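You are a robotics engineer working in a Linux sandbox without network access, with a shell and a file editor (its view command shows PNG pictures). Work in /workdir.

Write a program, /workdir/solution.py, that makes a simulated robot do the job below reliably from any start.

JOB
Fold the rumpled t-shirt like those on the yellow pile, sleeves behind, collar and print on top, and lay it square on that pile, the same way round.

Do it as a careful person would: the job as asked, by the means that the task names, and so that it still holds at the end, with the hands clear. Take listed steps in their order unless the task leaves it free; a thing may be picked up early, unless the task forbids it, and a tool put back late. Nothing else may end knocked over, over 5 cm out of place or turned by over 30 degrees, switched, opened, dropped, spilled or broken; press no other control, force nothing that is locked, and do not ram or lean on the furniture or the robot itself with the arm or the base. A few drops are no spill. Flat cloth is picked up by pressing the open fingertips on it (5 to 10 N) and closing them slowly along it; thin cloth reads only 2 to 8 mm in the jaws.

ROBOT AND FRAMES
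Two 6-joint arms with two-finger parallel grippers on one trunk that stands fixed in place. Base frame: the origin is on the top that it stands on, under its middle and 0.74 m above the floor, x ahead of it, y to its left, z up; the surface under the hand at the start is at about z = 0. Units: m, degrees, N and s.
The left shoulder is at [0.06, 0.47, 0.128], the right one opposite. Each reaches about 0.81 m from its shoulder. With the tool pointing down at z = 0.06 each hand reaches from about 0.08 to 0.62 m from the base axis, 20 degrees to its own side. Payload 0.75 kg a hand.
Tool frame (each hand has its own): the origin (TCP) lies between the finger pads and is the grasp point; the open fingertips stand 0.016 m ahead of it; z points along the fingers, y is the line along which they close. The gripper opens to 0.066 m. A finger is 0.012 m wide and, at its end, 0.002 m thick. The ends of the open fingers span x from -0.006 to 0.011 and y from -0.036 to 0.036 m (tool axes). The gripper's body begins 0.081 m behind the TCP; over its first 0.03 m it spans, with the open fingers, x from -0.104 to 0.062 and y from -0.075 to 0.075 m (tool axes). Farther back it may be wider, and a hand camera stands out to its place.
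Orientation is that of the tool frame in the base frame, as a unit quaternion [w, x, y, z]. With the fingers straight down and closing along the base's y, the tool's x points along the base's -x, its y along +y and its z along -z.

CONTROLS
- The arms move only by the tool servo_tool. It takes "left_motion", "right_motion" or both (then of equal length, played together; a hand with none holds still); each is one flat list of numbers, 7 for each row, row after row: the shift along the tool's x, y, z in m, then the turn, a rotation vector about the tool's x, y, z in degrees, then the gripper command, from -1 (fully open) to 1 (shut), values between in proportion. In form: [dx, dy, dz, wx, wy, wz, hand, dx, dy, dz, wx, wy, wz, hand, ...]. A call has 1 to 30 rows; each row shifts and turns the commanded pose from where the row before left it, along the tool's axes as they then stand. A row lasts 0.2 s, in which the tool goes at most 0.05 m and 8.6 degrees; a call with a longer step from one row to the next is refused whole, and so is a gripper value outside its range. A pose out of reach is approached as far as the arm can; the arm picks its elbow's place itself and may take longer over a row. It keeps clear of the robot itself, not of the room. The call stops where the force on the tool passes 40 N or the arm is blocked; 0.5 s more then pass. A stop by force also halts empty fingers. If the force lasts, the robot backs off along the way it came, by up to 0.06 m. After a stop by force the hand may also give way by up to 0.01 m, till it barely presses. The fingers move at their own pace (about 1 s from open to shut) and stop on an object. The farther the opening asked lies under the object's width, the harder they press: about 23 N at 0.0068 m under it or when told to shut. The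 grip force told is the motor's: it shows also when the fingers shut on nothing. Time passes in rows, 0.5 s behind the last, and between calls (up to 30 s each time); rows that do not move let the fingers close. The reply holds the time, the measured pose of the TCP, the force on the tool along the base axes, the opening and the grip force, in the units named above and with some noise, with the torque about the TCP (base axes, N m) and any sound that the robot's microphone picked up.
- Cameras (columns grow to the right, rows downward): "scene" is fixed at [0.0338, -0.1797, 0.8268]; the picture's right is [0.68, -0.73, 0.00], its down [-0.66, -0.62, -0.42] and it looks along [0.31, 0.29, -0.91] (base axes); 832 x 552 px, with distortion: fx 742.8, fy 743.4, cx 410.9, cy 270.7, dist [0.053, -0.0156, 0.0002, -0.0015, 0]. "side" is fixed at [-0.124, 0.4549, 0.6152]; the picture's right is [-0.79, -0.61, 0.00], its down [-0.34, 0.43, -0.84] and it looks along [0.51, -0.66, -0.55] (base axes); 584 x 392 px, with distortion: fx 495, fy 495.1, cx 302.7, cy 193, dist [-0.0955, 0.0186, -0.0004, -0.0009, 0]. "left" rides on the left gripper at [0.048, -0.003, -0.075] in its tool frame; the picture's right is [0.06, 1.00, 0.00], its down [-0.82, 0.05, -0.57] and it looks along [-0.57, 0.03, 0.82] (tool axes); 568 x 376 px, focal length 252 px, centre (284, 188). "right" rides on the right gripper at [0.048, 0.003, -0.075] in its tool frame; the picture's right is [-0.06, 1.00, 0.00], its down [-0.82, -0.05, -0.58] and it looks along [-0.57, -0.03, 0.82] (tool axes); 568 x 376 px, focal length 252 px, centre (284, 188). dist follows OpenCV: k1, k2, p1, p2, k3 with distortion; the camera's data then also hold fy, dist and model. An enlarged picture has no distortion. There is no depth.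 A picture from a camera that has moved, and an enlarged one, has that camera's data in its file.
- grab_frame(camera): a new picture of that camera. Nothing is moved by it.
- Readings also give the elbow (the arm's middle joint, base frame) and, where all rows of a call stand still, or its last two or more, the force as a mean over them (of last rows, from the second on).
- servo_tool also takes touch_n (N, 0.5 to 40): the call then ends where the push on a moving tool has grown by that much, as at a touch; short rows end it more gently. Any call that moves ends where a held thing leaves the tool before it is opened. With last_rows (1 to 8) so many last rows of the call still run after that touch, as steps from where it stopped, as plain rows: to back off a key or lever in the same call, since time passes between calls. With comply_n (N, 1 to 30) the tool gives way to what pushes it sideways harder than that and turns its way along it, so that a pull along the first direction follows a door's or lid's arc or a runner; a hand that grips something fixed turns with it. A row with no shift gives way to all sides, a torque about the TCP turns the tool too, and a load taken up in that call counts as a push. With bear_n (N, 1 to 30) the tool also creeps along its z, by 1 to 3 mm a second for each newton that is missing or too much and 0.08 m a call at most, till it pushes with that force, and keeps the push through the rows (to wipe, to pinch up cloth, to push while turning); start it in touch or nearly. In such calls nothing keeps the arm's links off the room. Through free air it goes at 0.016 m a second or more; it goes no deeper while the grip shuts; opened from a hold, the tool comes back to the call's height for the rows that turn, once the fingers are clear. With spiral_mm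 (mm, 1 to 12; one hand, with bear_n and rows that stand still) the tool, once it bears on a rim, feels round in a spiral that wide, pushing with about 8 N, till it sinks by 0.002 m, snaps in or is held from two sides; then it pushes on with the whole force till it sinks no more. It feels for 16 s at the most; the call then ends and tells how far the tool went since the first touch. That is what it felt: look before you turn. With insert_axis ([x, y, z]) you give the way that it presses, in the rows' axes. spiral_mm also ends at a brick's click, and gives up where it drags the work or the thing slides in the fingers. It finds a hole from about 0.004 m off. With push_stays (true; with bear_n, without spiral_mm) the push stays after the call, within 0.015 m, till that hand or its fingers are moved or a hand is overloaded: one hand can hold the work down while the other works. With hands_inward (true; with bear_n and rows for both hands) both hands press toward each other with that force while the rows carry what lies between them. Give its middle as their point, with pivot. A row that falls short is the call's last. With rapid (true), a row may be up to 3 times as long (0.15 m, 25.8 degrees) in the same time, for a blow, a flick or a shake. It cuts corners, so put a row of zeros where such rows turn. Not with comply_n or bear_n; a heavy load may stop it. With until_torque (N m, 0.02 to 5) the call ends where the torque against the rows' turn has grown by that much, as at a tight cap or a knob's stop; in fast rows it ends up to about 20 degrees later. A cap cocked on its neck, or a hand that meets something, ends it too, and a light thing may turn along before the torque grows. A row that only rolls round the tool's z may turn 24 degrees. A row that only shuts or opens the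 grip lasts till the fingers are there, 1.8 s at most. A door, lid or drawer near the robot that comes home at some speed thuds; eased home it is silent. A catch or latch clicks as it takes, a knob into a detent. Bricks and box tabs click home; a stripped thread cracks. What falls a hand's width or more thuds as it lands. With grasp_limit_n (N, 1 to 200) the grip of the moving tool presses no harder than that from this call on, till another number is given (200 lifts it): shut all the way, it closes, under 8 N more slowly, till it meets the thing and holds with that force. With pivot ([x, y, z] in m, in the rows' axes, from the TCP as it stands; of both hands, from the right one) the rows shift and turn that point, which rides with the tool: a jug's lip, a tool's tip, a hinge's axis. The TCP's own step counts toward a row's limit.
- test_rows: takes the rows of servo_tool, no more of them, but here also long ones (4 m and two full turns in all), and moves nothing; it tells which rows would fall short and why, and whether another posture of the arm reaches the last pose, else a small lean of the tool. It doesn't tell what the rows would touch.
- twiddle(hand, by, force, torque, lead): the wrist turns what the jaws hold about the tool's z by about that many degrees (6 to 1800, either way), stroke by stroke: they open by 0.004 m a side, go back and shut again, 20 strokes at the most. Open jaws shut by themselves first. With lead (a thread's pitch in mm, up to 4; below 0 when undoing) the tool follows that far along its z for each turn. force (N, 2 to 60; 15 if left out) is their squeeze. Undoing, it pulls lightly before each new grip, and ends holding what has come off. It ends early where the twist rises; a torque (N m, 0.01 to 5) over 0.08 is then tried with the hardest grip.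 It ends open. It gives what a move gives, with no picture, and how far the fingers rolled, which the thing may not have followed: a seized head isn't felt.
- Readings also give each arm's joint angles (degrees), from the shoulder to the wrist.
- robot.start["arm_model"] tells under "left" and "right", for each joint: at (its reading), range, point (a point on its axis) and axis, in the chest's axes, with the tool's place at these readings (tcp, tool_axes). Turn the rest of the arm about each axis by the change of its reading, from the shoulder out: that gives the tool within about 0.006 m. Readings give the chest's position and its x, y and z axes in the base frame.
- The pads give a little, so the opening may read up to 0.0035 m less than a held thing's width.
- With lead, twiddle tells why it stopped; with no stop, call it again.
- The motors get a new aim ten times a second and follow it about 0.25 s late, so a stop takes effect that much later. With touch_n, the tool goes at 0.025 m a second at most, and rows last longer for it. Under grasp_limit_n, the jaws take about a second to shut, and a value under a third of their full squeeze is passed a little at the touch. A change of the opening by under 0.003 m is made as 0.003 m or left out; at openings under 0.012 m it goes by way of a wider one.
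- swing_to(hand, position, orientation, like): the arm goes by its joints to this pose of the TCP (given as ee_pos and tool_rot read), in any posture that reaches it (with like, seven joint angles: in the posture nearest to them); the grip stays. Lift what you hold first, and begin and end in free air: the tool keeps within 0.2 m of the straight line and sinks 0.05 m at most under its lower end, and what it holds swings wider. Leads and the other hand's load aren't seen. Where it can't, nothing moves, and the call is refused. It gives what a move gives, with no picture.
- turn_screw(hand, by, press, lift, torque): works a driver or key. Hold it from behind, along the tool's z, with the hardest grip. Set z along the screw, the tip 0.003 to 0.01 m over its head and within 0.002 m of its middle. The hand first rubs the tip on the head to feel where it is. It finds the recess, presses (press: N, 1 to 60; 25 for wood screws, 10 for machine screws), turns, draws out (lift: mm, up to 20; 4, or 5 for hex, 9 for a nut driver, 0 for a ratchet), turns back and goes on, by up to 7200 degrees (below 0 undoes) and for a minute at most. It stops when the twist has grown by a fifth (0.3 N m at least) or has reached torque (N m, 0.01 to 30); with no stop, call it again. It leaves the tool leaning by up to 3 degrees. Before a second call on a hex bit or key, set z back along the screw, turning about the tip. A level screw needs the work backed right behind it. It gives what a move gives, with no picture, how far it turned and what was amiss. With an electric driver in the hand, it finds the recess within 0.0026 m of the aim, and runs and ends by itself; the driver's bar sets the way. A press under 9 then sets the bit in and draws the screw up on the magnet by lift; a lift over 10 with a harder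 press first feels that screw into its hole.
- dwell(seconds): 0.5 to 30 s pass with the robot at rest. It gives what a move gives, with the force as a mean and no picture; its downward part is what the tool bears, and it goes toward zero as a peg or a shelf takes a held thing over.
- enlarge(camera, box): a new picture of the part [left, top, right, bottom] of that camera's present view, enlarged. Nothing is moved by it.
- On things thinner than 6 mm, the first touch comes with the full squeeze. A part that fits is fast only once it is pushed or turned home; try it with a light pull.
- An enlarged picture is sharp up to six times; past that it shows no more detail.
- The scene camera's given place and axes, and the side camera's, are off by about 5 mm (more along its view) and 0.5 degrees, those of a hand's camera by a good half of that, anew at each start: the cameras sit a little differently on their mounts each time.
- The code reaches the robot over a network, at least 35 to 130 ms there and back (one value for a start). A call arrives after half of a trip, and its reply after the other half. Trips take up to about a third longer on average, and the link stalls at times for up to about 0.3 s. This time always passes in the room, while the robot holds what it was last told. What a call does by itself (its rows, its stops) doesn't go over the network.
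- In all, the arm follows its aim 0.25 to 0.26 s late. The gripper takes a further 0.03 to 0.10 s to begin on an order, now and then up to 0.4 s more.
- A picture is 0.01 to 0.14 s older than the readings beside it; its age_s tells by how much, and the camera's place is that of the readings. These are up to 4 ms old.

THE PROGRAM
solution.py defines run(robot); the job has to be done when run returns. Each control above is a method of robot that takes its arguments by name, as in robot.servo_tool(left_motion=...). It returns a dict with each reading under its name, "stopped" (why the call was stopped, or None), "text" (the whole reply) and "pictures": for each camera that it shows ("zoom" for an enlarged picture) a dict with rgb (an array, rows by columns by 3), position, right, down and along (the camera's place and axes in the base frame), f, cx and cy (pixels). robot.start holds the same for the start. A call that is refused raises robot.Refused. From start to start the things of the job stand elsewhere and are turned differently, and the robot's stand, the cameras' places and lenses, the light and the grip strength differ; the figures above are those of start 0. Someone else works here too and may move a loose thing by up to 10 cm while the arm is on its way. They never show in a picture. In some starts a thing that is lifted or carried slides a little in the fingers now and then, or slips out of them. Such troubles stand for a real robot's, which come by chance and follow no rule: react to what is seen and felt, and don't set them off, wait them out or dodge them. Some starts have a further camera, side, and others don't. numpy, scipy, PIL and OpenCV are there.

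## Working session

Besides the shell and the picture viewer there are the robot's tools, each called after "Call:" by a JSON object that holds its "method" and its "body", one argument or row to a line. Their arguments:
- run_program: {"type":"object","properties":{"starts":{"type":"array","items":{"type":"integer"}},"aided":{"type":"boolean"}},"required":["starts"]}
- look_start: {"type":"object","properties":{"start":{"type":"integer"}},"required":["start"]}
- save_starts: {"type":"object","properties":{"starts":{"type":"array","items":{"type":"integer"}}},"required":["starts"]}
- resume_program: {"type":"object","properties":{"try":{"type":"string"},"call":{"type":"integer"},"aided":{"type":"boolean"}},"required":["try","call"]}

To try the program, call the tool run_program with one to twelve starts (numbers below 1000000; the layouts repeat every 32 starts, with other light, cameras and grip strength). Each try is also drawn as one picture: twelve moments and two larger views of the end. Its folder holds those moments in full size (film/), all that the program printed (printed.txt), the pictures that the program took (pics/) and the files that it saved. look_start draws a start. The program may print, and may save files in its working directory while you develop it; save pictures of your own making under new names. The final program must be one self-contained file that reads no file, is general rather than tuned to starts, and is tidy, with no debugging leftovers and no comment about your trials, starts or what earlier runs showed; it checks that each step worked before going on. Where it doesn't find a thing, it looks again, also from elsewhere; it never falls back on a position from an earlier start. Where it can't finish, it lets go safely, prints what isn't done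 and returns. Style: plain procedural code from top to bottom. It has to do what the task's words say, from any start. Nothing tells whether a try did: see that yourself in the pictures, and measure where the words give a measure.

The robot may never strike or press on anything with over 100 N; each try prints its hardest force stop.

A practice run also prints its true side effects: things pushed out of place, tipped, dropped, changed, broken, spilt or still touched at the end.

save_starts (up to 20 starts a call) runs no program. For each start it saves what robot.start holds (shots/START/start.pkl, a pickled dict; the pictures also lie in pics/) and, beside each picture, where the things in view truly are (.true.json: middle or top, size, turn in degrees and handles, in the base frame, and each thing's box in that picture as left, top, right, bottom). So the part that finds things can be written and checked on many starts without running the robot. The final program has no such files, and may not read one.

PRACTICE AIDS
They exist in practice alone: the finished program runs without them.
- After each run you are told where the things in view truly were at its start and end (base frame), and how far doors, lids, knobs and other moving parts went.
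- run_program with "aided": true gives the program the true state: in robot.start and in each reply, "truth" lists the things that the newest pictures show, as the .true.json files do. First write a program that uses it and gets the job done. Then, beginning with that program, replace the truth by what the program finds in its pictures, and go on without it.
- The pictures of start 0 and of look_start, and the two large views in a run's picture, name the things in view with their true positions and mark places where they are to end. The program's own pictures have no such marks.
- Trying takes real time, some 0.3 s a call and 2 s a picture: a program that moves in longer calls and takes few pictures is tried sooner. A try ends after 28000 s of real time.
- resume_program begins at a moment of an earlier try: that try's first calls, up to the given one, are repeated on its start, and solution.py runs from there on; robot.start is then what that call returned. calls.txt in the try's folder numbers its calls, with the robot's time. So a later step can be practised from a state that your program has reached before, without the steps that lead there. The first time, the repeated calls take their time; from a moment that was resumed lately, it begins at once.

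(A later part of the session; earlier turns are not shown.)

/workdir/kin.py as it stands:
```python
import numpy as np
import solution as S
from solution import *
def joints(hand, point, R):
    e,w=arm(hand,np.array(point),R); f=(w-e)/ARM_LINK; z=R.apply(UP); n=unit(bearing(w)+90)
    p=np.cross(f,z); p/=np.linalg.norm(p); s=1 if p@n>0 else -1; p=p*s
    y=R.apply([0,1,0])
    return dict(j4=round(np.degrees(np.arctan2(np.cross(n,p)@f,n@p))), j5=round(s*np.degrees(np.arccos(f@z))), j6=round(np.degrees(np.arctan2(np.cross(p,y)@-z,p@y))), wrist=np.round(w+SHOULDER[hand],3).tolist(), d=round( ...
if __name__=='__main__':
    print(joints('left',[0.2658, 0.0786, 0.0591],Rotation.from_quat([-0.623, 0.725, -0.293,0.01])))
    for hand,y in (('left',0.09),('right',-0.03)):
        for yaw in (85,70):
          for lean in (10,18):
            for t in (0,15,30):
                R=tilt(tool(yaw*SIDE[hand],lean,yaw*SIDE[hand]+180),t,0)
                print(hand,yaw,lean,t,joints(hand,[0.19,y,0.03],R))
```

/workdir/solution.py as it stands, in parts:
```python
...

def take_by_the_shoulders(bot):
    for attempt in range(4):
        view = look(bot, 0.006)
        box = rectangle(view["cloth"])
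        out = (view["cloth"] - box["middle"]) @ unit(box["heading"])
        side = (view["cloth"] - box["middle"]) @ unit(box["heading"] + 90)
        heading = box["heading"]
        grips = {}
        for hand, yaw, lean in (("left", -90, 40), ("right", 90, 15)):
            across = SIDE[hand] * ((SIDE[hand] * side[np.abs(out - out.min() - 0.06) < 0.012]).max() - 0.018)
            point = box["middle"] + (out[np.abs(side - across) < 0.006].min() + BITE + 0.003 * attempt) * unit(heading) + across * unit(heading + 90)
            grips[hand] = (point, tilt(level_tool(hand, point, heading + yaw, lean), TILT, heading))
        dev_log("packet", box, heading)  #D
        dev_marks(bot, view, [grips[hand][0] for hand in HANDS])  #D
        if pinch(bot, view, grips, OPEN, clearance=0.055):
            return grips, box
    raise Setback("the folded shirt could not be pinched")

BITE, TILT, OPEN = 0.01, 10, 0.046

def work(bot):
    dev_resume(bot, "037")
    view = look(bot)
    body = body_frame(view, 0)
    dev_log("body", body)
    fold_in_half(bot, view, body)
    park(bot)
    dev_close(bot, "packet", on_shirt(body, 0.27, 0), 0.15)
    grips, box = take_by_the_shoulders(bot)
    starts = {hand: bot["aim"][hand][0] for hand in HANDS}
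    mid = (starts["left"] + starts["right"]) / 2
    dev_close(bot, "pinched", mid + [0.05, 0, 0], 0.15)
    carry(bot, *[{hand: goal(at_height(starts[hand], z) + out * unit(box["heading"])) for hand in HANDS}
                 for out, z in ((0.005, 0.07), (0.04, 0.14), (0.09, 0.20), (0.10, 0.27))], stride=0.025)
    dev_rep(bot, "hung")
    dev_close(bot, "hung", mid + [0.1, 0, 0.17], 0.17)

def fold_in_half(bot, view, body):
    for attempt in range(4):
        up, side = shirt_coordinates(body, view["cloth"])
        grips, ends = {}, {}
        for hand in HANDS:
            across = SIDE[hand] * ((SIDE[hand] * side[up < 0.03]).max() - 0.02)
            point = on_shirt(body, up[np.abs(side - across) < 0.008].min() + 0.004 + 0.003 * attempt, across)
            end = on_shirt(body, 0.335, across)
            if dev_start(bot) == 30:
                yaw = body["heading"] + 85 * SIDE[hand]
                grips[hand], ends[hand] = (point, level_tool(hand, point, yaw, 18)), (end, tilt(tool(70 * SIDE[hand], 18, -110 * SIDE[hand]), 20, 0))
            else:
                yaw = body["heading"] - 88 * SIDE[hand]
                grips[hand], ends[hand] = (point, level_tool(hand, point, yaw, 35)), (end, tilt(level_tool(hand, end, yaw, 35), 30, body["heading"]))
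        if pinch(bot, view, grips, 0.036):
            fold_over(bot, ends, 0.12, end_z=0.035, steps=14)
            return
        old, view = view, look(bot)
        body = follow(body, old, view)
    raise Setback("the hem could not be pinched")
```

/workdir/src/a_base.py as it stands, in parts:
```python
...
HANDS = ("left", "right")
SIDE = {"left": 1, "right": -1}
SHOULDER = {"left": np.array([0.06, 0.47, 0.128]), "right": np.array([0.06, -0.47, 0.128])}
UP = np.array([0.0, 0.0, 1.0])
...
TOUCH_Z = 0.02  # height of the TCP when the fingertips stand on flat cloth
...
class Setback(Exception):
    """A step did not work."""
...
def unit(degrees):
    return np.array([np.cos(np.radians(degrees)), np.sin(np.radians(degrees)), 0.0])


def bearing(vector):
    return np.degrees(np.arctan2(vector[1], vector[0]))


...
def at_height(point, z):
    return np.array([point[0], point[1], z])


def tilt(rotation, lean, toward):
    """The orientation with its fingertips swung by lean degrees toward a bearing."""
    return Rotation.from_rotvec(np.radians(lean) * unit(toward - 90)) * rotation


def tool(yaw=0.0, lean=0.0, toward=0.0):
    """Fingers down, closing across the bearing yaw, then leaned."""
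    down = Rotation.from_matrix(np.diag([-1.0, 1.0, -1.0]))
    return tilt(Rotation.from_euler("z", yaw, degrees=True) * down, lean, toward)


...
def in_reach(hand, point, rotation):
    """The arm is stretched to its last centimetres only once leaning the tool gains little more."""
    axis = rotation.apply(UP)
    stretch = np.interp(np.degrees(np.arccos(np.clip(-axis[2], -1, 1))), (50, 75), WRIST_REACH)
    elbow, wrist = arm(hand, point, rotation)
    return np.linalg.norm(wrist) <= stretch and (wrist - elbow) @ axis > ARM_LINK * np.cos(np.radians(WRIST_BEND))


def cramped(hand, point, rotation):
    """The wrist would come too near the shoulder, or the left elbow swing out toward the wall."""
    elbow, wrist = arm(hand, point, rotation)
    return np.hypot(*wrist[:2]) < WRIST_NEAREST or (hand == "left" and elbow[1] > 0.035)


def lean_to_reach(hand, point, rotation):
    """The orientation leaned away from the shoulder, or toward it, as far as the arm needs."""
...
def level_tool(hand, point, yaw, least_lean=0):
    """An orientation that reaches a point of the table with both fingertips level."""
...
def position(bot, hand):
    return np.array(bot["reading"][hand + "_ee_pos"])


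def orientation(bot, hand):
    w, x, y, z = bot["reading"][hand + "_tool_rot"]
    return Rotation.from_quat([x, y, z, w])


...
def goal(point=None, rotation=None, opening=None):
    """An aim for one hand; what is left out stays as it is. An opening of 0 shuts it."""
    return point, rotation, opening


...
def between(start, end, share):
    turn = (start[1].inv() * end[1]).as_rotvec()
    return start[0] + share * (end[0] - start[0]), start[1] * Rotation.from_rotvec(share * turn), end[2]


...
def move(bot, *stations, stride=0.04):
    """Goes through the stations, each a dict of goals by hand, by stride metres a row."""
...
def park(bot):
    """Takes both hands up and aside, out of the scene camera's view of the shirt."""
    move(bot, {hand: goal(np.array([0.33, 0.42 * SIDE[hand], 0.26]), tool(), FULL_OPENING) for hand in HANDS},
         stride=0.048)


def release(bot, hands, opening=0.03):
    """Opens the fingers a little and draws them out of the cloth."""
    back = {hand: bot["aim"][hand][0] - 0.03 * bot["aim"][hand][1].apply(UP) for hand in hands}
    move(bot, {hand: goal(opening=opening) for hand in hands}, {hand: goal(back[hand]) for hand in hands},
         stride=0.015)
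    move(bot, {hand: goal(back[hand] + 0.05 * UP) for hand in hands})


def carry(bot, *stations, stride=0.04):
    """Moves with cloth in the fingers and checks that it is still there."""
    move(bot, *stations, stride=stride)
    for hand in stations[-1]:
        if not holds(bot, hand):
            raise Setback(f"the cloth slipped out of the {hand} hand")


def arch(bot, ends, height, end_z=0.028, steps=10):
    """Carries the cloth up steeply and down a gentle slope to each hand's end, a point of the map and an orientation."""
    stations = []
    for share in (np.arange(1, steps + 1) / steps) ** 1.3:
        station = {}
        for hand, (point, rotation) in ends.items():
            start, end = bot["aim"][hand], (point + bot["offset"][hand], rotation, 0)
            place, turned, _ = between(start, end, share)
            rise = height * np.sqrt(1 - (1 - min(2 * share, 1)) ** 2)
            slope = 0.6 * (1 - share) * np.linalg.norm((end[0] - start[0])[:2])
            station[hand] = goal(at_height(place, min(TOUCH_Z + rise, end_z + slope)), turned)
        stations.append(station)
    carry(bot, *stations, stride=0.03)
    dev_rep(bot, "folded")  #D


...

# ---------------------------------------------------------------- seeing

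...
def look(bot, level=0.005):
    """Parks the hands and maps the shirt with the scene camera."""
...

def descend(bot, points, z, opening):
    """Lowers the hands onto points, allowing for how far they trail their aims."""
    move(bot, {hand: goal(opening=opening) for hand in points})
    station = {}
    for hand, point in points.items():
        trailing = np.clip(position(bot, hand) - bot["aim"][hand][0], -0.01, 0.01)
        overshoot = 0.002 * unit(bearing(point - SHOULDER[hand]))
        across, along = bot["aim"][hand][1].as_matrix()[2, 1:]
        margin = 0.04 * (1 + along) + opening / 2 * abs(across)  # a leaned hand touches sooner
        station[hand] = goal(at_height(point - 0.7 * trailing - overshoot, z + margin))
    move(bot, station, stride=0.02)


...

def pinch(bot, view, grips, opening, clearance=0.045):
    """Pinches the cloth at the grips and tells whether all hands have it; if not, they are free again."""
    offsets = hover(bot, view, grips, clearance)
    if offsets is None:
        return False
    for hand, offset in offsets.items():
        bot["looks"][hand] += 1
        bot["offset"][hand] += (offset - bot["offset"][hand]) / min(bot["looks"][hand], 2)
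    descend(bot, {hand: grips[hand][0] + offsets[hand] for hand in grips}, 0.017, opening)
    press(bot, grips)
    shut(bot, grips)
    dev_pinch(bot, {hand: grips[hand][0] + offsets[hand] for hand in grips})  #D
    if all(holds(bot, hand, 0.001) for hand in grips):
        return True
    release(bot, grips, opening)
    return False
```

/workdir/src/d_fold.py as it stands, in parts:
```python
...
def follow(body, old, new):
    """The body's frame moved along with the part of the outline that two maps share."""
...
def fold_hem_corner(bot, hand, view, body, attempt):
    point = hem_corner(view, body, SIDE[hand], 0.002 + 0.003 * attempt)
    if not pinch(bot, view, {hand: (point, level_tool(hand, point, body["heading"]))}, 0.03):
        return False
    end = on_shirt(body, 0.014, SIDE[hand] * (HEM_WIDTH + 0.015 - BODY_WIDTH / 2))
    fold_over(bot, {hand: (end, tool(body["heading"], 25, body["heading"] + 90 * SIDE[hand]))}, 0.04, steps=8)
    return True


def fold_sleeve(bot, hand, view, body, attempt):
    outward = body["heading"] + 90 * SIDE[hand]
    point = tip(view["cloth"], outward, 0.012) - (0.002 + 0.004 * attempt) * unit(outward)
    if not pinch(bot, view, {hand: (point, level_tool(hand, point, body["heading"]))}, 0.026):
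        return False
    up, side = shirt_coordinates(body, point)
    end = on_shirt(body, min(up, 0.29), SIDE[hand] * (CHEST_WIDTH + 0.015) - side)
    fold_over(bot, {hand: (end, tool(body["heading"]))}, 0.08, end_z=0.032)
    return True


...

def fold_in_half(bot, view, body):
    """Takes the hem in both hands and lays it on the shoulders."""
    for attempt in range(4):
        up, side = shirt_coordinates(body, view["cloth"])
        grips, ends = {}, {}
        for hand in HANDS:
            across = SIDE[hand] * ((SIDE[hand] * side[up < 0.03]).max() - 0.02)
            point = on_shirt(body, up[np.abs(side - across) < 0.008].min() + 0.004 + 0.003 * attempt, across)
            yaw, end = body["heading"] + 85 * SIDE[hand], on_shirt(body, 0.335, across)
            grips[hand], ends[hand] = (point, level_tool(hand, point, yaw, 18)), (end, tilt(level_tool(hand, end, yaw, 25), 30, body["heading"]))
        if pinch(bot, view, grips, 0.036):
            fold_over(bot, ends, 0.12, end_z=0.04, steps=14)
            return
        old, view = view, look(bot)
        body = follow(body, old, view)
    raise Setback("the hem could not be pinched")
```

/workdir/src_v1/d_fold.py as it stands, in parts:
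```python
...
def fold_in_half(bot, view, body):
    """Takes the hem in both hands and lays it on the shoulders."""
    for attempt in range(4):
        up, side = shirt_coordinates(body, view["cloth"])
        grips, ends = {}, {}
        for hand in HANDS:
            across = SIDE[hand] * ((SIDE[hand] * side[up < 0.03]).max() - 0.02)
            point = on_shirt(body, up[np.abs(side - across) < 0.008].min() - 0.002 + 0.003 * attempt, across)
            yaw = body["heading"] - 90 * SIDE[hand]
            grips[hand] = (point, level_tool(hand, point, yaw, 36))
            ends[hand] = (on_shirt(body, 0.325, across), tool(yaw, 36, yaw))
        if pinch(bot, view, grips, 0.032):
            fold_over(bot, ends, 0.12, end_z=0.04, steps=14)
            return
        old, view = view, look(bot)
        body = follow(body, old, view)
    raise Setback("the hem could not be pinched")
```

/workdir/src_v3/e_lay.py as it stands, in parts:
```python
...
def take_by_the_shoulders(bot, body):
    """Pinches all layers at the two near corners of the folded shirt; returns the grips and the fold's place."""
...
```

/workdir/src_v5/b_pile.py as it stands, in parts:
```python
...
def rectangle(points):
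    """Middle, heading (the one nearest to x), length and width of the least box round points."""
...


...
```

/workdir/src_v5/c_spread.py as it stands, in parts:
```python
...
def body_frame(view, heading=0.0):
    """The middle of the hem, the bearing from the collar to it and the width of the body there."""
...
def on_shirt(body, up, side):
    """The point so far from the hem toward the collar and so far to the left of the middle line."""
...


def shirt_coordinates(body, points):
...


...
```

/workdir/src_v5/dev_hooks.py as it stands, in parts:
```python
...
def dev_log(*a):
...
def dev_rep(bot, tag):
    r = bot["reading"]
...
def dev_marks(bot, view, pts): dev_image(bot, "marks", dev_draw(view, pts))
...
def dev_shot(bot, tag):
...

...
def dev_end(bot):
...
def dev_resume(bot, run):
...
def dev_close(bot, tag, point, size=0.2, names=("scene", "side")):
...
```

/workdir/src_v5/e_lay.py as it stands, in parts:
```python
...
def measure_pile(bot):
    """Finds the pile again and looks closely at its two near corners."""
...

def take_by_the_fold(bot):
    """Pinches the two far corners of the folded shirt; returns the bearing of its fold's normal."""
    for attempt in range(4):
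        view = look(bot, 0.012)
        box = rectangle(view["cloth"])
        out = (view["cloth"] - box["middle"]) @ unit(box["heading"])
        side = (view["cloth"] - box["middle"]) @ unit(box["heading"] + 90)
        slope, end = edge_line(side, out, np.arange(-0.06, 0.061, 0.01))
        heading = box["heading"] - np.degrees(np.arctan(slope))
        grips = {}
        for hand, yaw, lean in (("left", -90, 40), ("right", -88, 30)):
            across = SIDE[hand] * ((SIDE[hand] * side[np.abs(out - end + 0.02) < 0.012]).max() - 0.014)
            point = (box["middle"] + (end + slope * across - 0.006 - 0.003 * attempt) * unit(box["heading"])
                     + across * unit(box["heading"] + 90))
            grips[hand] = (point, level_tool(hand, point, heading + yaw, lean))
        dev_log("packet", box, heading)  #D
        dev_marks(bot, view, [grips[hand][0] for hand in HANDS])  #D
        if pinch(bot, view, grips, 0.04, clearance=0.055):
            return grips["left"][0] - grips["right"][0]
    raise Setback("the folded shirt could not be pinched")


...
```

View /workdir/v/a.png

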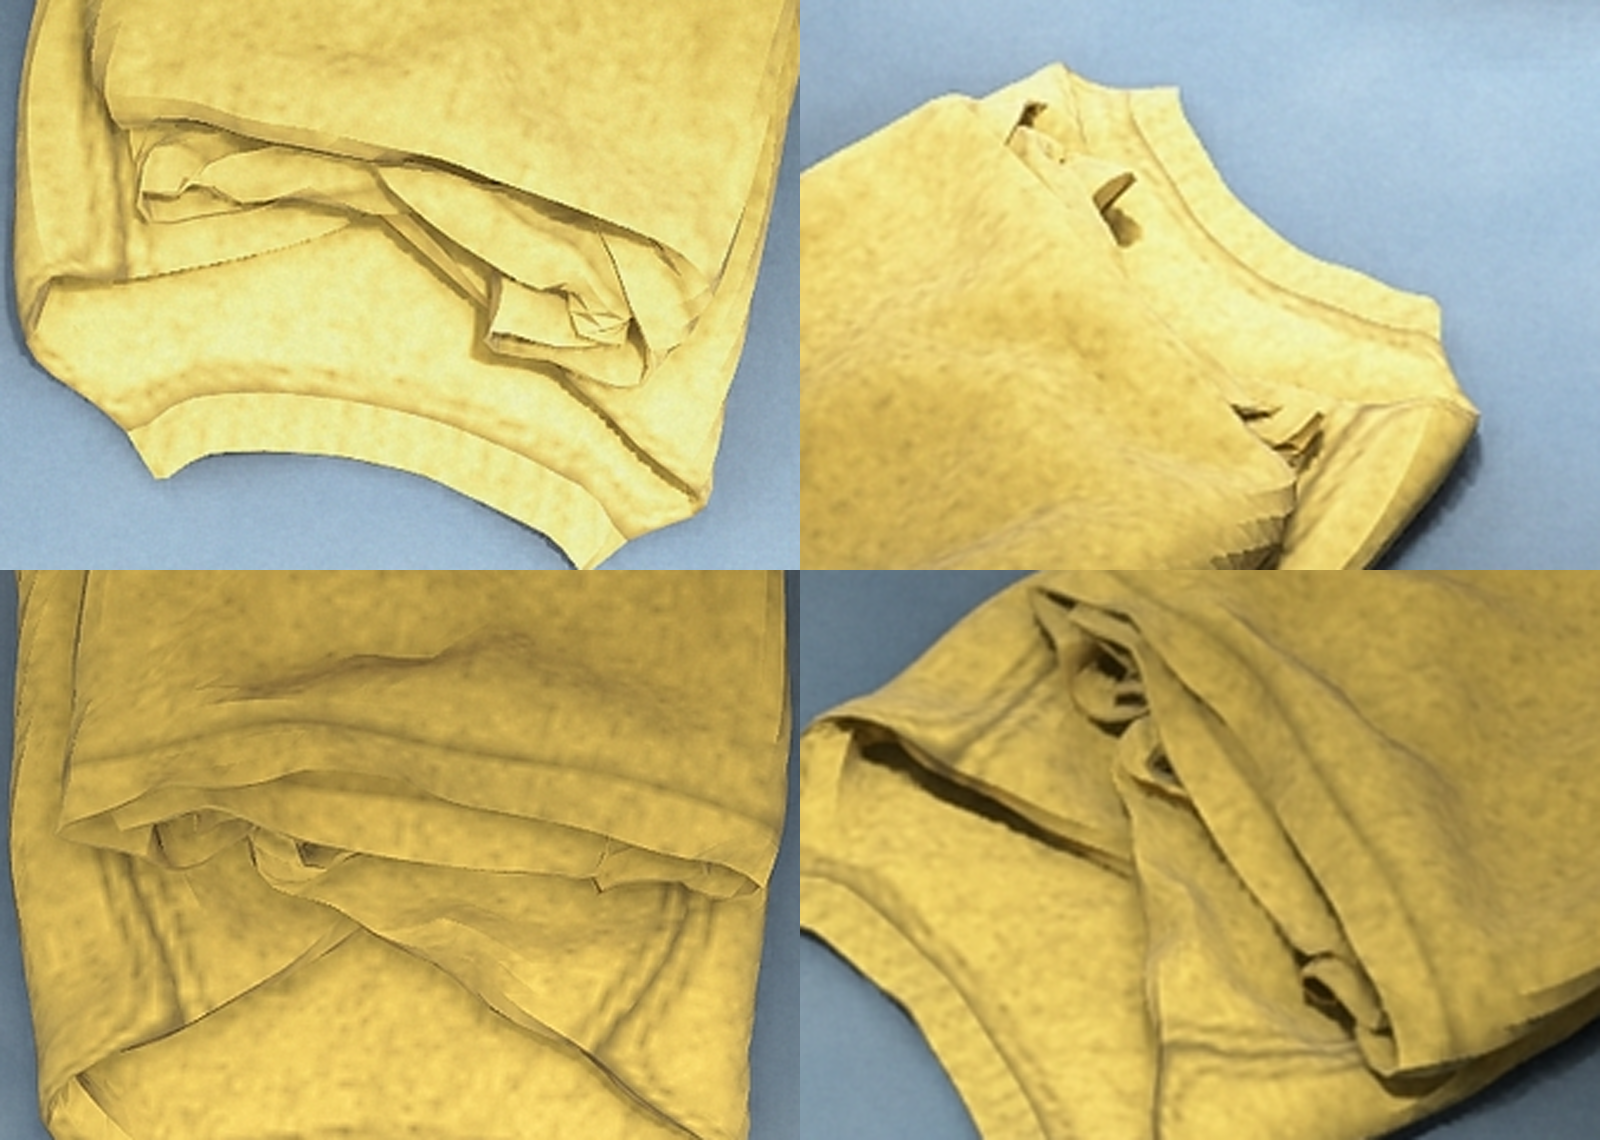

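```bash
cd /workdir; grep STOP runs/042_start30/log.txt | cut -c560-1000; python3 - <<'E'
p='src/a_base.py'; s=open(p).read()
old=s[s.index('def arch(bot'):s.index('# ---------------------------------------------------------------- seeing')]
new='''def arch(bot, ends, end_z):
    """Folds the cloth over to each hand's end, a point of the map and an orientation.

    On the way down the hands sink as much as they advance, which leaves no slack and drags nothing.
    """
    stations = []
    for share in (0.02, 0.08, 0.18, 0.3, 0.42, 0.55, 0.7, 0.85, 1.0):
        station = {}
        for hand, (point, rotation) in ends.items():
            start, end = bot["aim"][hand], (point + bot["offset"][hand], rotation, 0)
            place, turned, _ = between(start, end, share)
            way = np.linalg.norm((end[0] - start[0])[:2])
            rise = 0.45 * way * np.sqrt(1 - (1 - min(2 * share, 1)) ** 2)
            station[hand] = goal(at_height(place, min(TOUCH_Z + rise, end_z + 0.9 * (1 - share) * way)), turned)
        stations.append(station)
    carry(bot, *stations, stride=0.03)
    dev_rep(bot, "folded")  #D


def fold_over(bot, ends, end_z=0.028):
    arch(bot, ends, end_z)
    release(bot, ends, 0.022)


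'''
s=s.replace(old,new)
open(p,'w').write(s)
p='src/d_fold.py'; s=open(p).read()
s=s.replace(', 0.04, steps=8)',')').replace(', 0.08, end_z=0.032)',', 0.032)').replace('ends, 0.12, end_z=0.04, steps=14)','ends, 0.035)')
open(p,'w').write(s)
p='src/exp7.txt'; s=open(p).read()
s=s.replace('ends, 0.12, end_z=0.035, steps=14)','ends, 0.035)').replace('0.335, across','0.35, across')
open(p,'w').write(s)
E
./mk.sh exp7.txt
```

```text
4, 0.697, -0.697, -0.029] | right_wrist_force: [1.2, 3.3, 6.1] | right_wrist_torque: [-0.33, 0.07, -0.04] | right_finger_gap: 0.0652 | right_grasp_force: 0.0 | right_joint angles: [84.7, 14.7, 0.0, 101.3, -12.7, 47.9, 1.8] | right_elbow: [0.072, -0.3371, 0.403] | left joints allow a turn about the tool's z of: [100.0, -250.0] | right joints allow a turn about the tool's z of: [170.0, -170.0] | chest position: [-0.0002, 0.0001, 0.1279] | 
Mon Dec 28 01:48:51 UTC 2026
```

Call:
{"method": "resume_program", "body": {
  "try": "037_start6",
  "call": 91,
  "aided": true
}}

```text
start 6: the program ran to its end; ended at 182 s after 34 calls; force stops 0; side effects: gift tee is still touched; picture: runs/044_start6/film.png
truly, at the start (base frame, m): yellow t-shirt middle [0.313, 0.099, 0.023], its own corners (two of the hem, then the upper outer ends) [[0.398, 0.133, 0.002], [0.319, 0.18, 0.015], [0.244, 0.177, 0.011], [0.364, 0.005, 0.001]], the middle of its top edge [0.202, 0.115, 0.015], 24% lying open; folded white t-shirt middle [0.323, 0.457, 0.071], turned -91.0 degrees; folded white t-shirt middle [0.324, 0.454, 0.05], turned -90.0 degrees; folded yellow t-shirt middle [0.303, -0.365, 0.051], turned -90.0 degrees; folded white t-shirt middle [0.322, 0.449, 0.03], turned -89.0 degrees; folded yellow t-shirt middle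 [0.303, -0.371, 0.03], turned -89.0 degrees; folded yellow t-shirt middle [0.308, -0.366, 0.01], turned -91.0 degrees; folded white t-shirt middle [0.328, 0.455, 0.01], turned -91.0 degrees
truly, at the end (base frame, m): yellow t-shirt middle [0.332, 0.056, 0.168], its own corners (two of the hem, then the upper outer ends) [[0.329, 0.067, 0.255], [0.366, 0.132, 0.103], [0.335, 0.074, 0.199], [0.323, 0.019, 0.178]], the middle of its top edge [0.303, 0.028, 0.248], 14% lying open; folded white t-shirt middle [0.323, 0.457, 0.071], turned -91.0 degrees; folded white t-shirt middle [0.324, 0.454, 0.05], turned -90.0 degrees; folded yellow t-shirt middle [0.303, -0.365, 0.051], turned -90.0 degrees; folded white t-shirt middle [0.322, 0.449, 0.03], turned -89.0 degrees; folded yellow t-shirt middle [0.303, -0.371, 0.03], turned -89.0 degrees; folded white t-shirt middle [0.328, 0.455, 0.01], turned -91.0 degrees; folded yellow t-shirt middle [0.308, -0.366, 0.01], turned -91.0 degrees
```

Call:
{"method": "resume_program", "body": {
  "try": "037_start30",
  "call": 89,
  "aided": true
}}

```text
start 30: the program ran to its end; ended at 178 s after 28 calls; force stops 1, the hardest at 40 N; side effects: gift tee is still touched; picture: runs/045_start30/film.png
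truly, at the start (base frame, m): yellow t-shirt middle [0.333, 0.052, 0.023], its own corners (two of the hem, then the upper outer ends) [[0.423, 0.056, 0.002], [0.365, 0.126, 0.015], [0.293, 0.149, 0.011], [0.349, -0.054, 0.001]], the middle of its top edge [0.233, 0.104, 0.015], 24% lying open; folded yellow t-shirt middle [0.303, -0.315, 0.051], turned -90.0 degrees; folded yellow t-shirt middle [0.303, -0.321, 0.03], turned -89.0 degrees; folded white t-shirt middle [0.323, 0.507, 0.071], turned -91.0 degrees; folded yellow t-shirt middle [0.308, -0.316, 0.01], turned -91.0 degrees; folded white t-shirt middle [0.324, 0.504, 0.05], turned -90.0 degrees; folded white t-shirt middle [0.322, 0.499, 0.03], turned -89.0 degrees; folded white t-shirt middle [0.328, 0.505, 0.01], turned -91.0 degrees
truly, at the end (base frame, m): yellow t-shirt middle [0.262, 0.058, 0.015], its own corners (two of the hem, then the upper outer ends) [[0.224, 0.075, 0.009], [0.158, 0.033, 0.005], [0.241, 0.1, 0.014], [0.243, 0.033, 0.012]], the middle of its top edge [0.163, 0.051, 0.002], 26% lying open; folded yellow t-shirt middle [0.303, -0.315, 0.051], turned -90.0 degrees; folded yellow t-shirt middle [0.308, -0.316, 0.01], turned -91.0 degrees; folded yellow t-shirt middle [0.303, -0.321, 0.03], turned -89.0 degrees; folded white t-shirt middle [0.322, 0.499, 0.03], turned -89.0 degrees; folded white t-shirt middle [0.324, 0.504, 0.05], turned -90.0 degrees; folded white t-shirt middle [0.328, 0.505, 0.01], turned -91.0 degrees; folded white t-shirt middle [0.323, 0.507, 0.071], turned -91.0 degrees
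Setback('a move ended early (stopped in row 1 (left hand): the force on the tool passed its limit at 40 N (the readings are from after the stop); the commanded pose is now the measured one)') take_by_the_shoulders
```

```bash
cd /workdir; cat runs/044_*/log.txt runs/045_*/log.txt | cut -c1-260 | grep -E "STOP|pinch|hung|fold"; ./multi.py last2 'packet|marks|pinched|hung' 300
```

```text
#11 pinch t=153.8 l: p=[0.5605, 0.0974, 0.0169] miss=[-0.0008, -0.0078] Fz=10.2 gap=0.0028; r: p=[0.5714, -0.0044, 0.0265] miss=[-0.0025, 0.0026] Fz=7.1 gap=0.0028;
#12 folded t=158.8 l: p=[0.215, 0.0805, 0.0442] e=[0.0017, -0.0014, 0.0092] F=[2.4, -1.7, 4.9] gap=0.0025; r: p=[0.2261, -0.0215, 0.0466] e=[0.0023, 0.0028, 0.0116] F=[1.3, 1.7, 2.3] gap=0.0025;
#29 pinch t=177.8 l: p=[0.2175, 0.1064, 0.014] miss=[0.0036, 0.0023] Fz=7.0 gap=0.0067; r: p=[0.2078, -0.0239, 0.0219] miss=[0.0007, -0.0009] Fz=6.2 gap=0.003;
#31 pinched hem [[0.234, 0.052, 0.019], [0.233, -0.015, 0.012]] cuffs [[0.27, 0.066, 0.026], [0.29, 0.011, 0.006]] neck [0.209, 0.025, 0.006] top 0.0470 corners [[0.23, 0.113], [0.219, -0.05], [0.391, -0.051], [0.37, 0.129]]
#32 hung t=181.3 l: p=[0.3092, 0.1102, 0.2629] e=[-0.005, -0.0022, -0.0071] F=[-3.8, 0.9, -7.3] gap=0.0053; r: p=[0.3034, -0.0253, 0.2733] e=[-0.0025, 0.0004, 0.0033] F=[-7.6, -12.7, -10.1] gap=0.0028;
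#34 hung hem [[0.329, 0.067, 0.255], [0.369, 0.13, 0.103]] cuffs [[0.335, 0.073, 0.199], [0.323, 0.018, 0.178]] neck [0.303, 0.028, 0.248] top 0.2660 corners [[0.303, 0.134], [0.308, -0.047], [0.384, -0.008], [0.369, 0.135]]
#12 pinch t=156.0 l: p=[0.5304, 0.0792, 0.0213] miss=[0.0003, -0.0028] Fz=9.4 gap=0.0024; r: p=[0.5176, -0.0075, 0.0188] miss=[0.0001, 0.0037] Fz=10.5 gap=0.002;
#13 folded t=161.1 l: p=[0.1829, 0.102, 0.0393] e=[0.005, -0.0029, 0.0043] F=[0.4, -3.0, 5.6] gap=0.0022; r: p=[0.1692, 0.0091, 0.0451] e=[0.0021, 0.0015, 0.0101] F=[0.8, 3.6, 6.0] gap=0.002;
#28 STOP clock: 177.7 | left_ee_pos: [0.1912, 0.1196, 0.0252] | left_tool_rot: [0.309, 0.689, 0.628, -0.187] | left_wrist_force: [1.0, -0.3, 1.5] | left_wrist_torque: [0.28, -0.05, 0.11] | left_finger_gap: 0.0458 | left_grasp_force: 0.0 | left_joint angles: [6
    if pinch(bot, view, grips, OPEN, clearance=0.055):
  File "solution.py", line 452, in pinch
```

View /workdir/v/a.png

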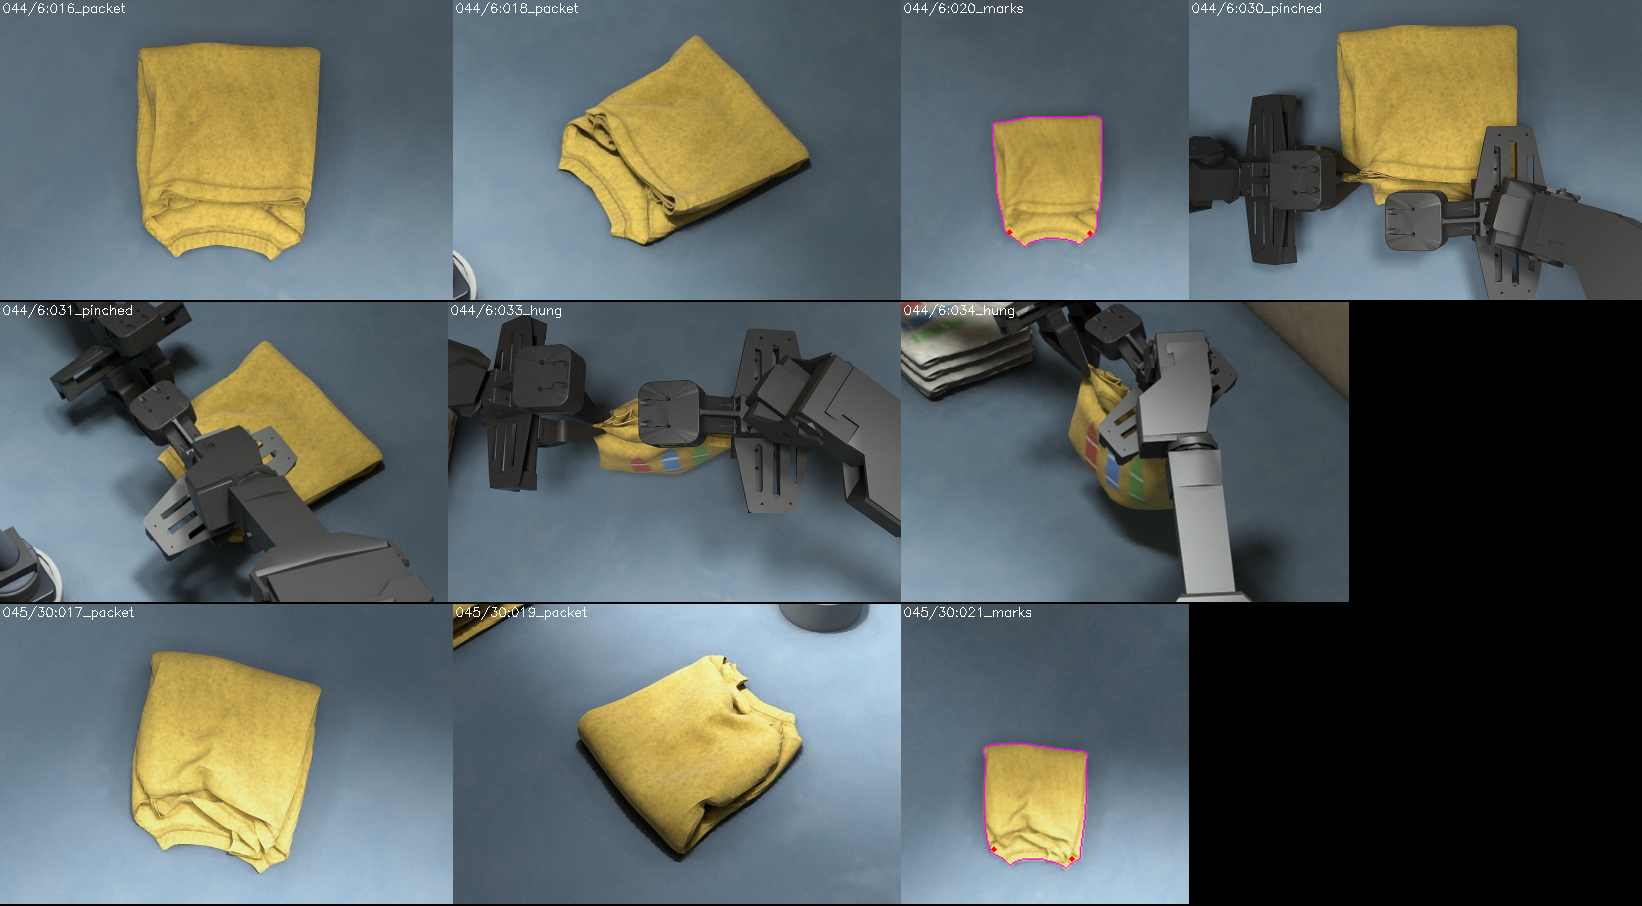

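```bash
cd /workdir; python3 - <<'E'
p='src/a_base.py'; s=open(p).read()
old=s[s.index('def descend(bot'):s.index('def pinch(bot')]
new='''def ease(bot, station, stride=0.04):
    """A move in touch with the table, where a stop by force only means that the hands are there."""
    try:
        move(bot, station, stride=stride)
        return True
    except Setback:
        if "force" not in (bot["reading"]["stopped"] or ""):
            raise
        return False


def descend(bot, points, z, opening):
    """Lowers the hands onto points, allowing for how far they trail their aims."""
    move(bot, {hand: goal(opening=opening) for hand in points})
    station = {}
    for hand, point in points.items():
        trailing = np.clip(position(bot, hand) - bot["aim"][hand][0], -0.01, 0.01)
        overshoot = 0.002 * unit(bearing(point - SHOULDER[hand]))
        across, along = bot["aim"][hand][1].as_matrix()[2, 1:]
        margin = 0.04 * (1 + along) + opening / 2 * abs(across)  # a leaned hand touches sooner
        station[hand] = goal(at_height(point - 0.7 * trailing - overshoot, z + margin))
    ease(bot, station, 0.02)


def press(bot, hands, force=10.0):
    """Lowers the hands in small steps till the fingertips bear on the table; a bent arm is stiffer."""
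    for _ in range(8):
        station = {}
        for hand in hands:
            missing = force - bot["reading"][hand + "_wrist_force"][2]
            softness = np.clip((np.linalg.norm(position(bot, hand) - SHOULDER[hand]) / 0.6) ** 2, 0.4, 1)
            if missing > 1.5 and position(bot, hand)[2] - bot["aim"][hand][0][2] < 0.022:
                station[hand] = goal(bot["aim"][hand][0] - softness * min(0.003 + missing / 1000, 0.01) * UP)
        if not station:
            return
        ease(bot, station)


def shut(bot, hands):
    """Shuts the fingers; if they bear too hard on the table as they close, eases the hands and goes on."""
    if not ease(bot, {hand: goal(opening=0.0) for hand in hands}):
        move(bot, {hand: goal(position(bot, hand) - 0.003 * UP) for hand in hands})
        move(bot, {hand: goal(opening=0.0) for hand in hands})


'''
s=s.replace(old,new).replace("end_z + 0.9 * (1 - share)","end_z + (1 - share)").replace("rise = 0.45 * way","rise = 0.47 * way")
open(p,'w').write(s)

p='src/d_fold.py'; s=open(p).read()
old=s[s.index('def fold_in_half'):]
new='''def fold_in_half(bot, view, body):
    """Takes the hem in both hands, draws the shirt straight and lays the hem on the shoulders."""
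    for attempt in range(4):
        up, side = shirt_coordinates(body, view["cloth"])
        grips, across = {}, {}
        for hand in HANDS:
            across[hand] = SIDE[hand] * ((SIDE[hand] * side[up < 0.03]).max() - 0.018)
            edge = up[np.abs(side - across[hand]) < 0.008].min()
            point = on_shirt(body, edge + 0.004 + 0.003 * attempt, across[hand])
            grips[hand] = (point, level_tool(hand, point, body["heading"] - 88 * SIDE[hand], 35))
        if pinch(bot, view, grips, 0.034):
            break
        old, view = view, look(bot)
        body = follow(body, old, view)
    else:
        raise Setback("the hem could not be pinched")
    draw = np.clip(0.575 - (body["hem"] + bot["offset"]["right"])[0], 0.01, 0.06)
    carry(bot, {hand: goal(at_height(bot["aim"][hand][0] + draw * unit(body["heading"]), 0.035)) for hand in HANDS},
          stride=0.02)
    ends = {}
    for hand in HANDS:
        end = on_shirt(body, HEM_END - draw, across[hand])
        ends[hand] = (end, tilt(level_tool(hand, end, body["heading"] - 88 * SIDE[hand], 35), 28, body["heading"]))
    fold_over(bot, ends, 0.035)


HEM_END = 0.352


'''
s=s.replace(old,new); open(p,'w').write(s)

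p='src/e_lay.py'; s=open(p).read()
old=s[s.index('def take_by_the_fold'):]
new='''def take_by_the_shoulders(bot):
    """Pinches the shoulders together with the hem that lies on them; returns the line from grip to grip."""
    for attempt in range(4):
        view = look(bot, 0.006)
        box = rectangle(view["cloth"])
        heading = box["heading"]
        out = (view["cloth"] - box["middle"]) @ unit(heading)
        side = (view["cloth"] - box["middle"]) @ unit(heading + 90)
        grips = {}
        for hand, lean in (("left", 40), ("right", 25)):
            across = SIDE[hand] * ((SIDE[hand] * side[np.abs(out - out.min() - 0.055) < 0.012]).max() - 0.018)
            edge = out[np.abs(side - across) < 0.006].min()
            point = box["middle"] + (edge + BITE + 0.002 * attempt) * unit(heading) + across * unit(heading + 90)
            grips[hand] = (point, tilt(level_tool(hand, point, heading - 90 * SIDE[hand], lean), 6, heading))
        dev_log("packet", box)  #D
        dev_marks(bot, view, [grips[hand][0] for hand in HANDS])  #D
        if pinch(bot, view, grips, OPEN, clearance=0.055):
            return grips["left"][0] - grips["right"][0]
    raise Setback("the folded shirt could not be pinched")


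BITE, OPEN = 0.016, 0.054
DROP = 0.14
PILE_LENGTH = 0.197


def lay_on_pile(bot):
    """Lifts the folded shirt by its collar end, sets its fold on the pile's near edge and lays it down, print up."""
    line = take_by_the_shoulders(bot)
    pile, span = bot["pile"], np.linalg.norm(line)
    heading = bearing(line) - 90
    carry(bot, *[{hand: goal(at_height(bot["aim"][hand][0], z) + out * unit(heading)) for hand in HANDS}
                 for out, z in ((0.005, 0.06), (0.04, 0.12), (0.09, 0.17), (0.12, 0.24))], stride=0.025)
    dev_rep(bot, "hung")  #D
    dev_close(bot, "hung", (position(bot, "left") + position(bot, "right")) / 2 - 0.08 * UP, 0.15, ("side",))  #D

    def draping(ahead, height):
        middle = at_height(pile["middle"] + (ahead - pile["length"] / 2) * unit(pile["heading"]), pile["top"] + height)
        grips = {hand: middle + SIDE[hand] * span / 2 * unit(pile["heading"] + 90) for hand in HANDS}
        grips["left"] = grips["left"] + bot["offset"]["left"] - bot["offset"]["right"]
        return grips

    path = [(0.015, DROP + 0.05, 0), (0.015, DROP + 0.015, 0), (0.03, DROP - 0.005, 5), (0.08, DROP - 0.055, 20),
            (DROP - 0.005, 0.035, 35)]
    farthest = draping(*path[-1][:2])["left"] - SHOULDER["left"]
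    short = max(np.linalg.norm(farthest) - 0.795, 0) * unit(bearing(farthest))
    dev_log("short", short)  #D
    stations = []
    for ahead, height, pitch in path:
        grips = {hand: point - short for hand, point in draping(ahead, height).items()}
        left = lean_to_reach("left", grips["left"], tool(pile["heading"] - 90, 40, pile["heading"] - 90))
        spin = min(pitch, 10 - 80 * left.apply(UP)[2]) * abs(left.apply(UP)[1])
        stations.append({"left": goal(grips["left"], left * Rotation.from_euler("z", -spin, degrees=True)),
                         "right": goal(grips["right"], tilt(tool(pile["heading"] + 90, 15, 90), pitch, 180))})
    carry(bot, stations[0], stride=0.03)
    dev_rep(bot, "over")  #D
    dev_shot(bot, "over")  #D
    carry(bot, *stations[1:], stride=0.02)
    dev_rep(bot, "laid")  #D
    dev_shot(bot, "laid")  #D
    away = {"left": np.array([0.025, 0.025, 0.005]), "right": np.array([0.035, -0.005, 0.005])}
    move(bot, {hand: goal(opening=0.025) for hand in HANDS},
         {hand: goal(bot["aim"][hand][0] + away[hand]) for hand in HANDS}, stride=0.012)
    release(bot, HANDS)


'''
s=s.replace(old,new); open(p,'w').write(s)
E
cat > src/exp8.txt <<'E'

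def work(bot):
    dev_resume(bot, "037")
    view = look(bot)
    body = body_frame(view, 0)
    dev_log("body", body)
    fold_in_half(bot, view, body)
    park(bot)
    dev_close(bot, "packet", on_shirt(body, 0.25, 0), 0.15, ("side",))
    measure_pile(bot)
    lay_on_pile(bot)
    dev_end(bot)
E
./mk.sh exp8.txt; python3 - <<'E'
from kin import *
for y in (-0.25,-0.29):
  for x,z,pitch in ((0.22,0.25,0),(0.28,0.145,20),(0.335,0.095,35)):
    p=np.array([x,y,z]); left=lean_to_reach('left',p,tool(-90,40,-90)); spin=min(pitch,10-80*left.apply(UP)[2])*abs(left.apply(UP)[1])
    L=left*Rotation.from_euler('z',-spin,degrees=True)
    print(p,joints('left',p,L),np.round(L.as_matrix().T,2).tolist())
    R=tilt(tool(90,15,90),pitch,180); p=p-[0,0.125,0]
    print('   R',joints('right',p,R),np.round(R.as_matrix().T,2).tolist(),cramped('right',p,R),in_reach('right',p,R))
E
```

```text
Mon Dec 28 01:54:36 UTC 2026
[ 0.22 -0.25  0.25] {'j4': -22, 'j5': 29, 'j6': -30, 'wrist': [0.208, -0.066, 0.328], 'd': np.float64(0.591)} [[0.08, 0.39, -0.92], [0.99, 0.02, 0.1], [0.06, -0.92, -0.39]]
   R {'j4': 14, 'j5': 94, 'j6': 73, 'wrist': [0.22, -0.427, 0.443], 'd': np.float64(0.356)} [[-0.0, -0.97, -0.26], [-1.0, 0.0, 0.0], [0.0, 0.26, -0.97]] True True
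[ 0.28  -0.25   0.145] {'j4': -35, 'j5': 25, 'j6': -30, 'wrist': [0.265, -0.071, 0.233], 'd': np.float64(0.588)} [[-0.21, 0.42, -0.88], [0.97, 0.16, -0.16], [0.08, -0.89, -0.44]]
   R {'j4': 18, 'j5': 87, 'j6': 82, 'wrist': [0.346, -0.427, 0.327], 'd': np.float64(0.351)} [[-0.09, -0.97, -0.24], [-0.94, 0.0, 0.34], [-0.33, 0.26, -0.91]] False True
[ 0.335 -0.25   0.095] {'j4': -58, 'j5': 21, 'j6': -42, 'wrist': [0.313, -0.065, 0.168], 'd': np.float64(0.593)} [[-0.4, 0.29, -0.87], [0.91, 0.24, -0.34], [0.11, -0.93, -0.36]]
   R {'j4': 19, 'j5': 93, 'j6': 84, 'wrist': [0.446, -0.427, 0.253], 'd': np.float64(0.408)} [[-0.15, -0.97, -0.21], [-0.82, 0.0, 0.57], [-0.55, 0.26, -0.79]] False True
[ 0.22 -0.29  0.25] {'j4': -48, 'j5': 14, 'j6': -56, 'wrist': [0.205, -0.092, 0.276], 'd': np.float64(0.599)} [[0.13, 0.14, -0.98], [0.99, 0.05, 0.14], [0.07, -0.99, -0.13]]
   R {'j4': 15, 'j5': 98, 'j6': 87, 'wrist': [0.22, -0.467, 0.443], 'd': np.float64(0.353)} [[-0.0, -0.97, -0.26], [-1.0, 0.0, 0.0], [0.0, 0.26, -0.97]] True True
[ 0.28  -0.29   0.145] {'j4': -84, 'j5': 14, 'j6': -77, 'wrist': [0.26, -0.093, 0.176], 'd': np.float64(0.6)} [[-0.17, 0.14, -0.98], [0.98, 0.12, -0.15], [0.1, -0.98, -0.16]]
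   R {'j4': 15, 'j5': 89, 'j6': 90, 'wrist': [0.346, -0.467, 0.327], 'd': np.float64(0.348)} [[-0.09, -0.97, -0.24], [-0.94, 0.0, 0.34], [-0.33, 0.26, -0.91]] False TrueTraceback (most recent call last):
  File "<stdin>", line 4, in <module>
  File "/workdir/solution.py", line 96, in lean_to_reach
    raise Setback(f"a place is out of the {hand} hand's reach")
solution.Setback: a place is out of the left hand's reach
```

Call:
{"method": "resume_program", "body": {
  "try": "037_start6",
  "call": 91,
  "aided": true
}}

```text
start 6: the program ran to its end; ended at 201 s after 44 calls; force stops 0; side effects: gift tee is still touched; picture: runs/046_start6/film.png
truly, at the start (base frame, m): yellow t-shirt middle [0.313, 0.099, 0.023], its own corners (two of the hem, then the upper outer ends) [[0.398, 0.133, 0.002], [0.319, 0.18, 0.015], [0.244, 0.177, 0.011], [0.364, 0.005, 0.001]], the middle of its top edge [0.202, 0.115, 0.015], 24% lying open; folded white t-shirt middle [0.323, 0.457, 0.071], turned -91.0 degrees; folded white t-shirt middle [0.324, 0.454, 0.05], turned -90.0 degrees; folded yellow t-shirt middle [0.303, -0.365, 0.051], turned -90.0 degrees; folded white t-shirt middle [0.322, 0.449, 0.03], turned -89.0 degrees; folded yellow t-shirt middle [0.303, -0.371, 0.03], turned -89.0 degrees; folded yellow t-shirt middle [0.308, -0.366, 0.01], turned -91.0 degrees; folded white t-shirt middle [0.328, 0.455, 0.01], turned -91.0 degrees
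truly, at the end (base frame, m): yellow t-shirt middle [0.289, -0.324, 0.084], its own corners (two of the hem, then the upper outer ends) [[0.364, -0.323, 0.109], [0.288, -0.271, 0.04], [0.299, -0.328, 0.08], [0.287, -0.36, 0.08]], the middle of its top edge [0.315, -0.35, 0.111], 20% lying open; folded yellow t-shirt middle [0.303, -0.365, 0.051], turned -90.0 degrees; folded yellow t-shirt middle [0.303, -0.371, 0.03], turned -89.0 degrees; folded yellow t-shirt middle [0.308, -0.366, 0.01], turned -91.0 degrees; caddy cross wall middle [0.455, -0.763, 0.037], turned 0.0 degrees; pink memo block middle [0.245, -0.83, 0.039], turned -90.0 degrees
Setback('a move ended early (out of reach)') lay_on_pile
```

Call:
{"method": "resume_program", "body": {
  "try": "037_start30",
  "call": 89,
  "aided": true
}}

```text
start 30: the program ran to its end; ended at 160 s after 12 calls; force stops 0; side effects: gift tee is still touched; picture: runs/047_start30/film.png
truly, at the start (base frame, m): yellow t-shirt middle [0.333, 0.052, 0.023], its own corners (two of the hem, then the upper outer ends) [[0.423, 0.056, 0.002], [0.365, 0.126, 0.015], [0.293, 0.149, 0.011], [0.349, -0.054, 0.001]], the middle of its top edge [0.233, 0.104, 0.015], 24% lying open; folded yellow t-shirt middle [0.303, -0.315, 0.051], turned -90.0 degrees; folded yellow t-shirt middle [0.303, -0.321, 0.03], turned -89.0 degrees; folded white t-shirt middle [0.323, 0.507, 0.071], turned -91.0 degrees; folded yellow t-shirt middle [0.308, -0.316, 0.01], turned -91.0 degrees; folded white t-shirt middle [0.324, 0.504, 0.05], turned -90.0 degrees; folded white t-shirt middle [0.322, 0.499, 0.03], turned -89.0 degrees; folded white t-shirt middle [0.328, 0.505, 0.01], turned -91.0 degrees
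truly, at the end (base frame, m): yellow t-shirt middle [0.324, 0.046, 0.019], its own corners (two of the hem, then the upper outer ends) [[0.305, 0.06, 0.028], [0.243, 0.036, 0.081], [0.306, 0.086, 0.024], [0.293, 0.02, 0.014]], the middle of its top edge [0.212, 0.033, 0.002], 29% lying open; folded yellow t-shirt middle [0.303, -0.315, 0.051], turned -90.0 degrees; folded yellow t-shirt middle [0.308, -0.316, 0.01], turned -91.0 degrees; folded yellow t-shirt middle [0.303, -0.321, 0.03], turned -89.0 degrees; folded white t-shirt middle [0.322, 0.499, 0.03], turned -89.0 degrees; folded white t-shirt middle [0.324, 0.504, 0.05], turned -90.0 degrees; folded white t-shirt middle [0.323, 0.507, 0.071], turned -91.0 degrees; folded white t-shirt middle [0.328, 0.505, 0.01], turned -91.0 degrees
Setback('a move ended early (out of reach)') fold_in_half
```

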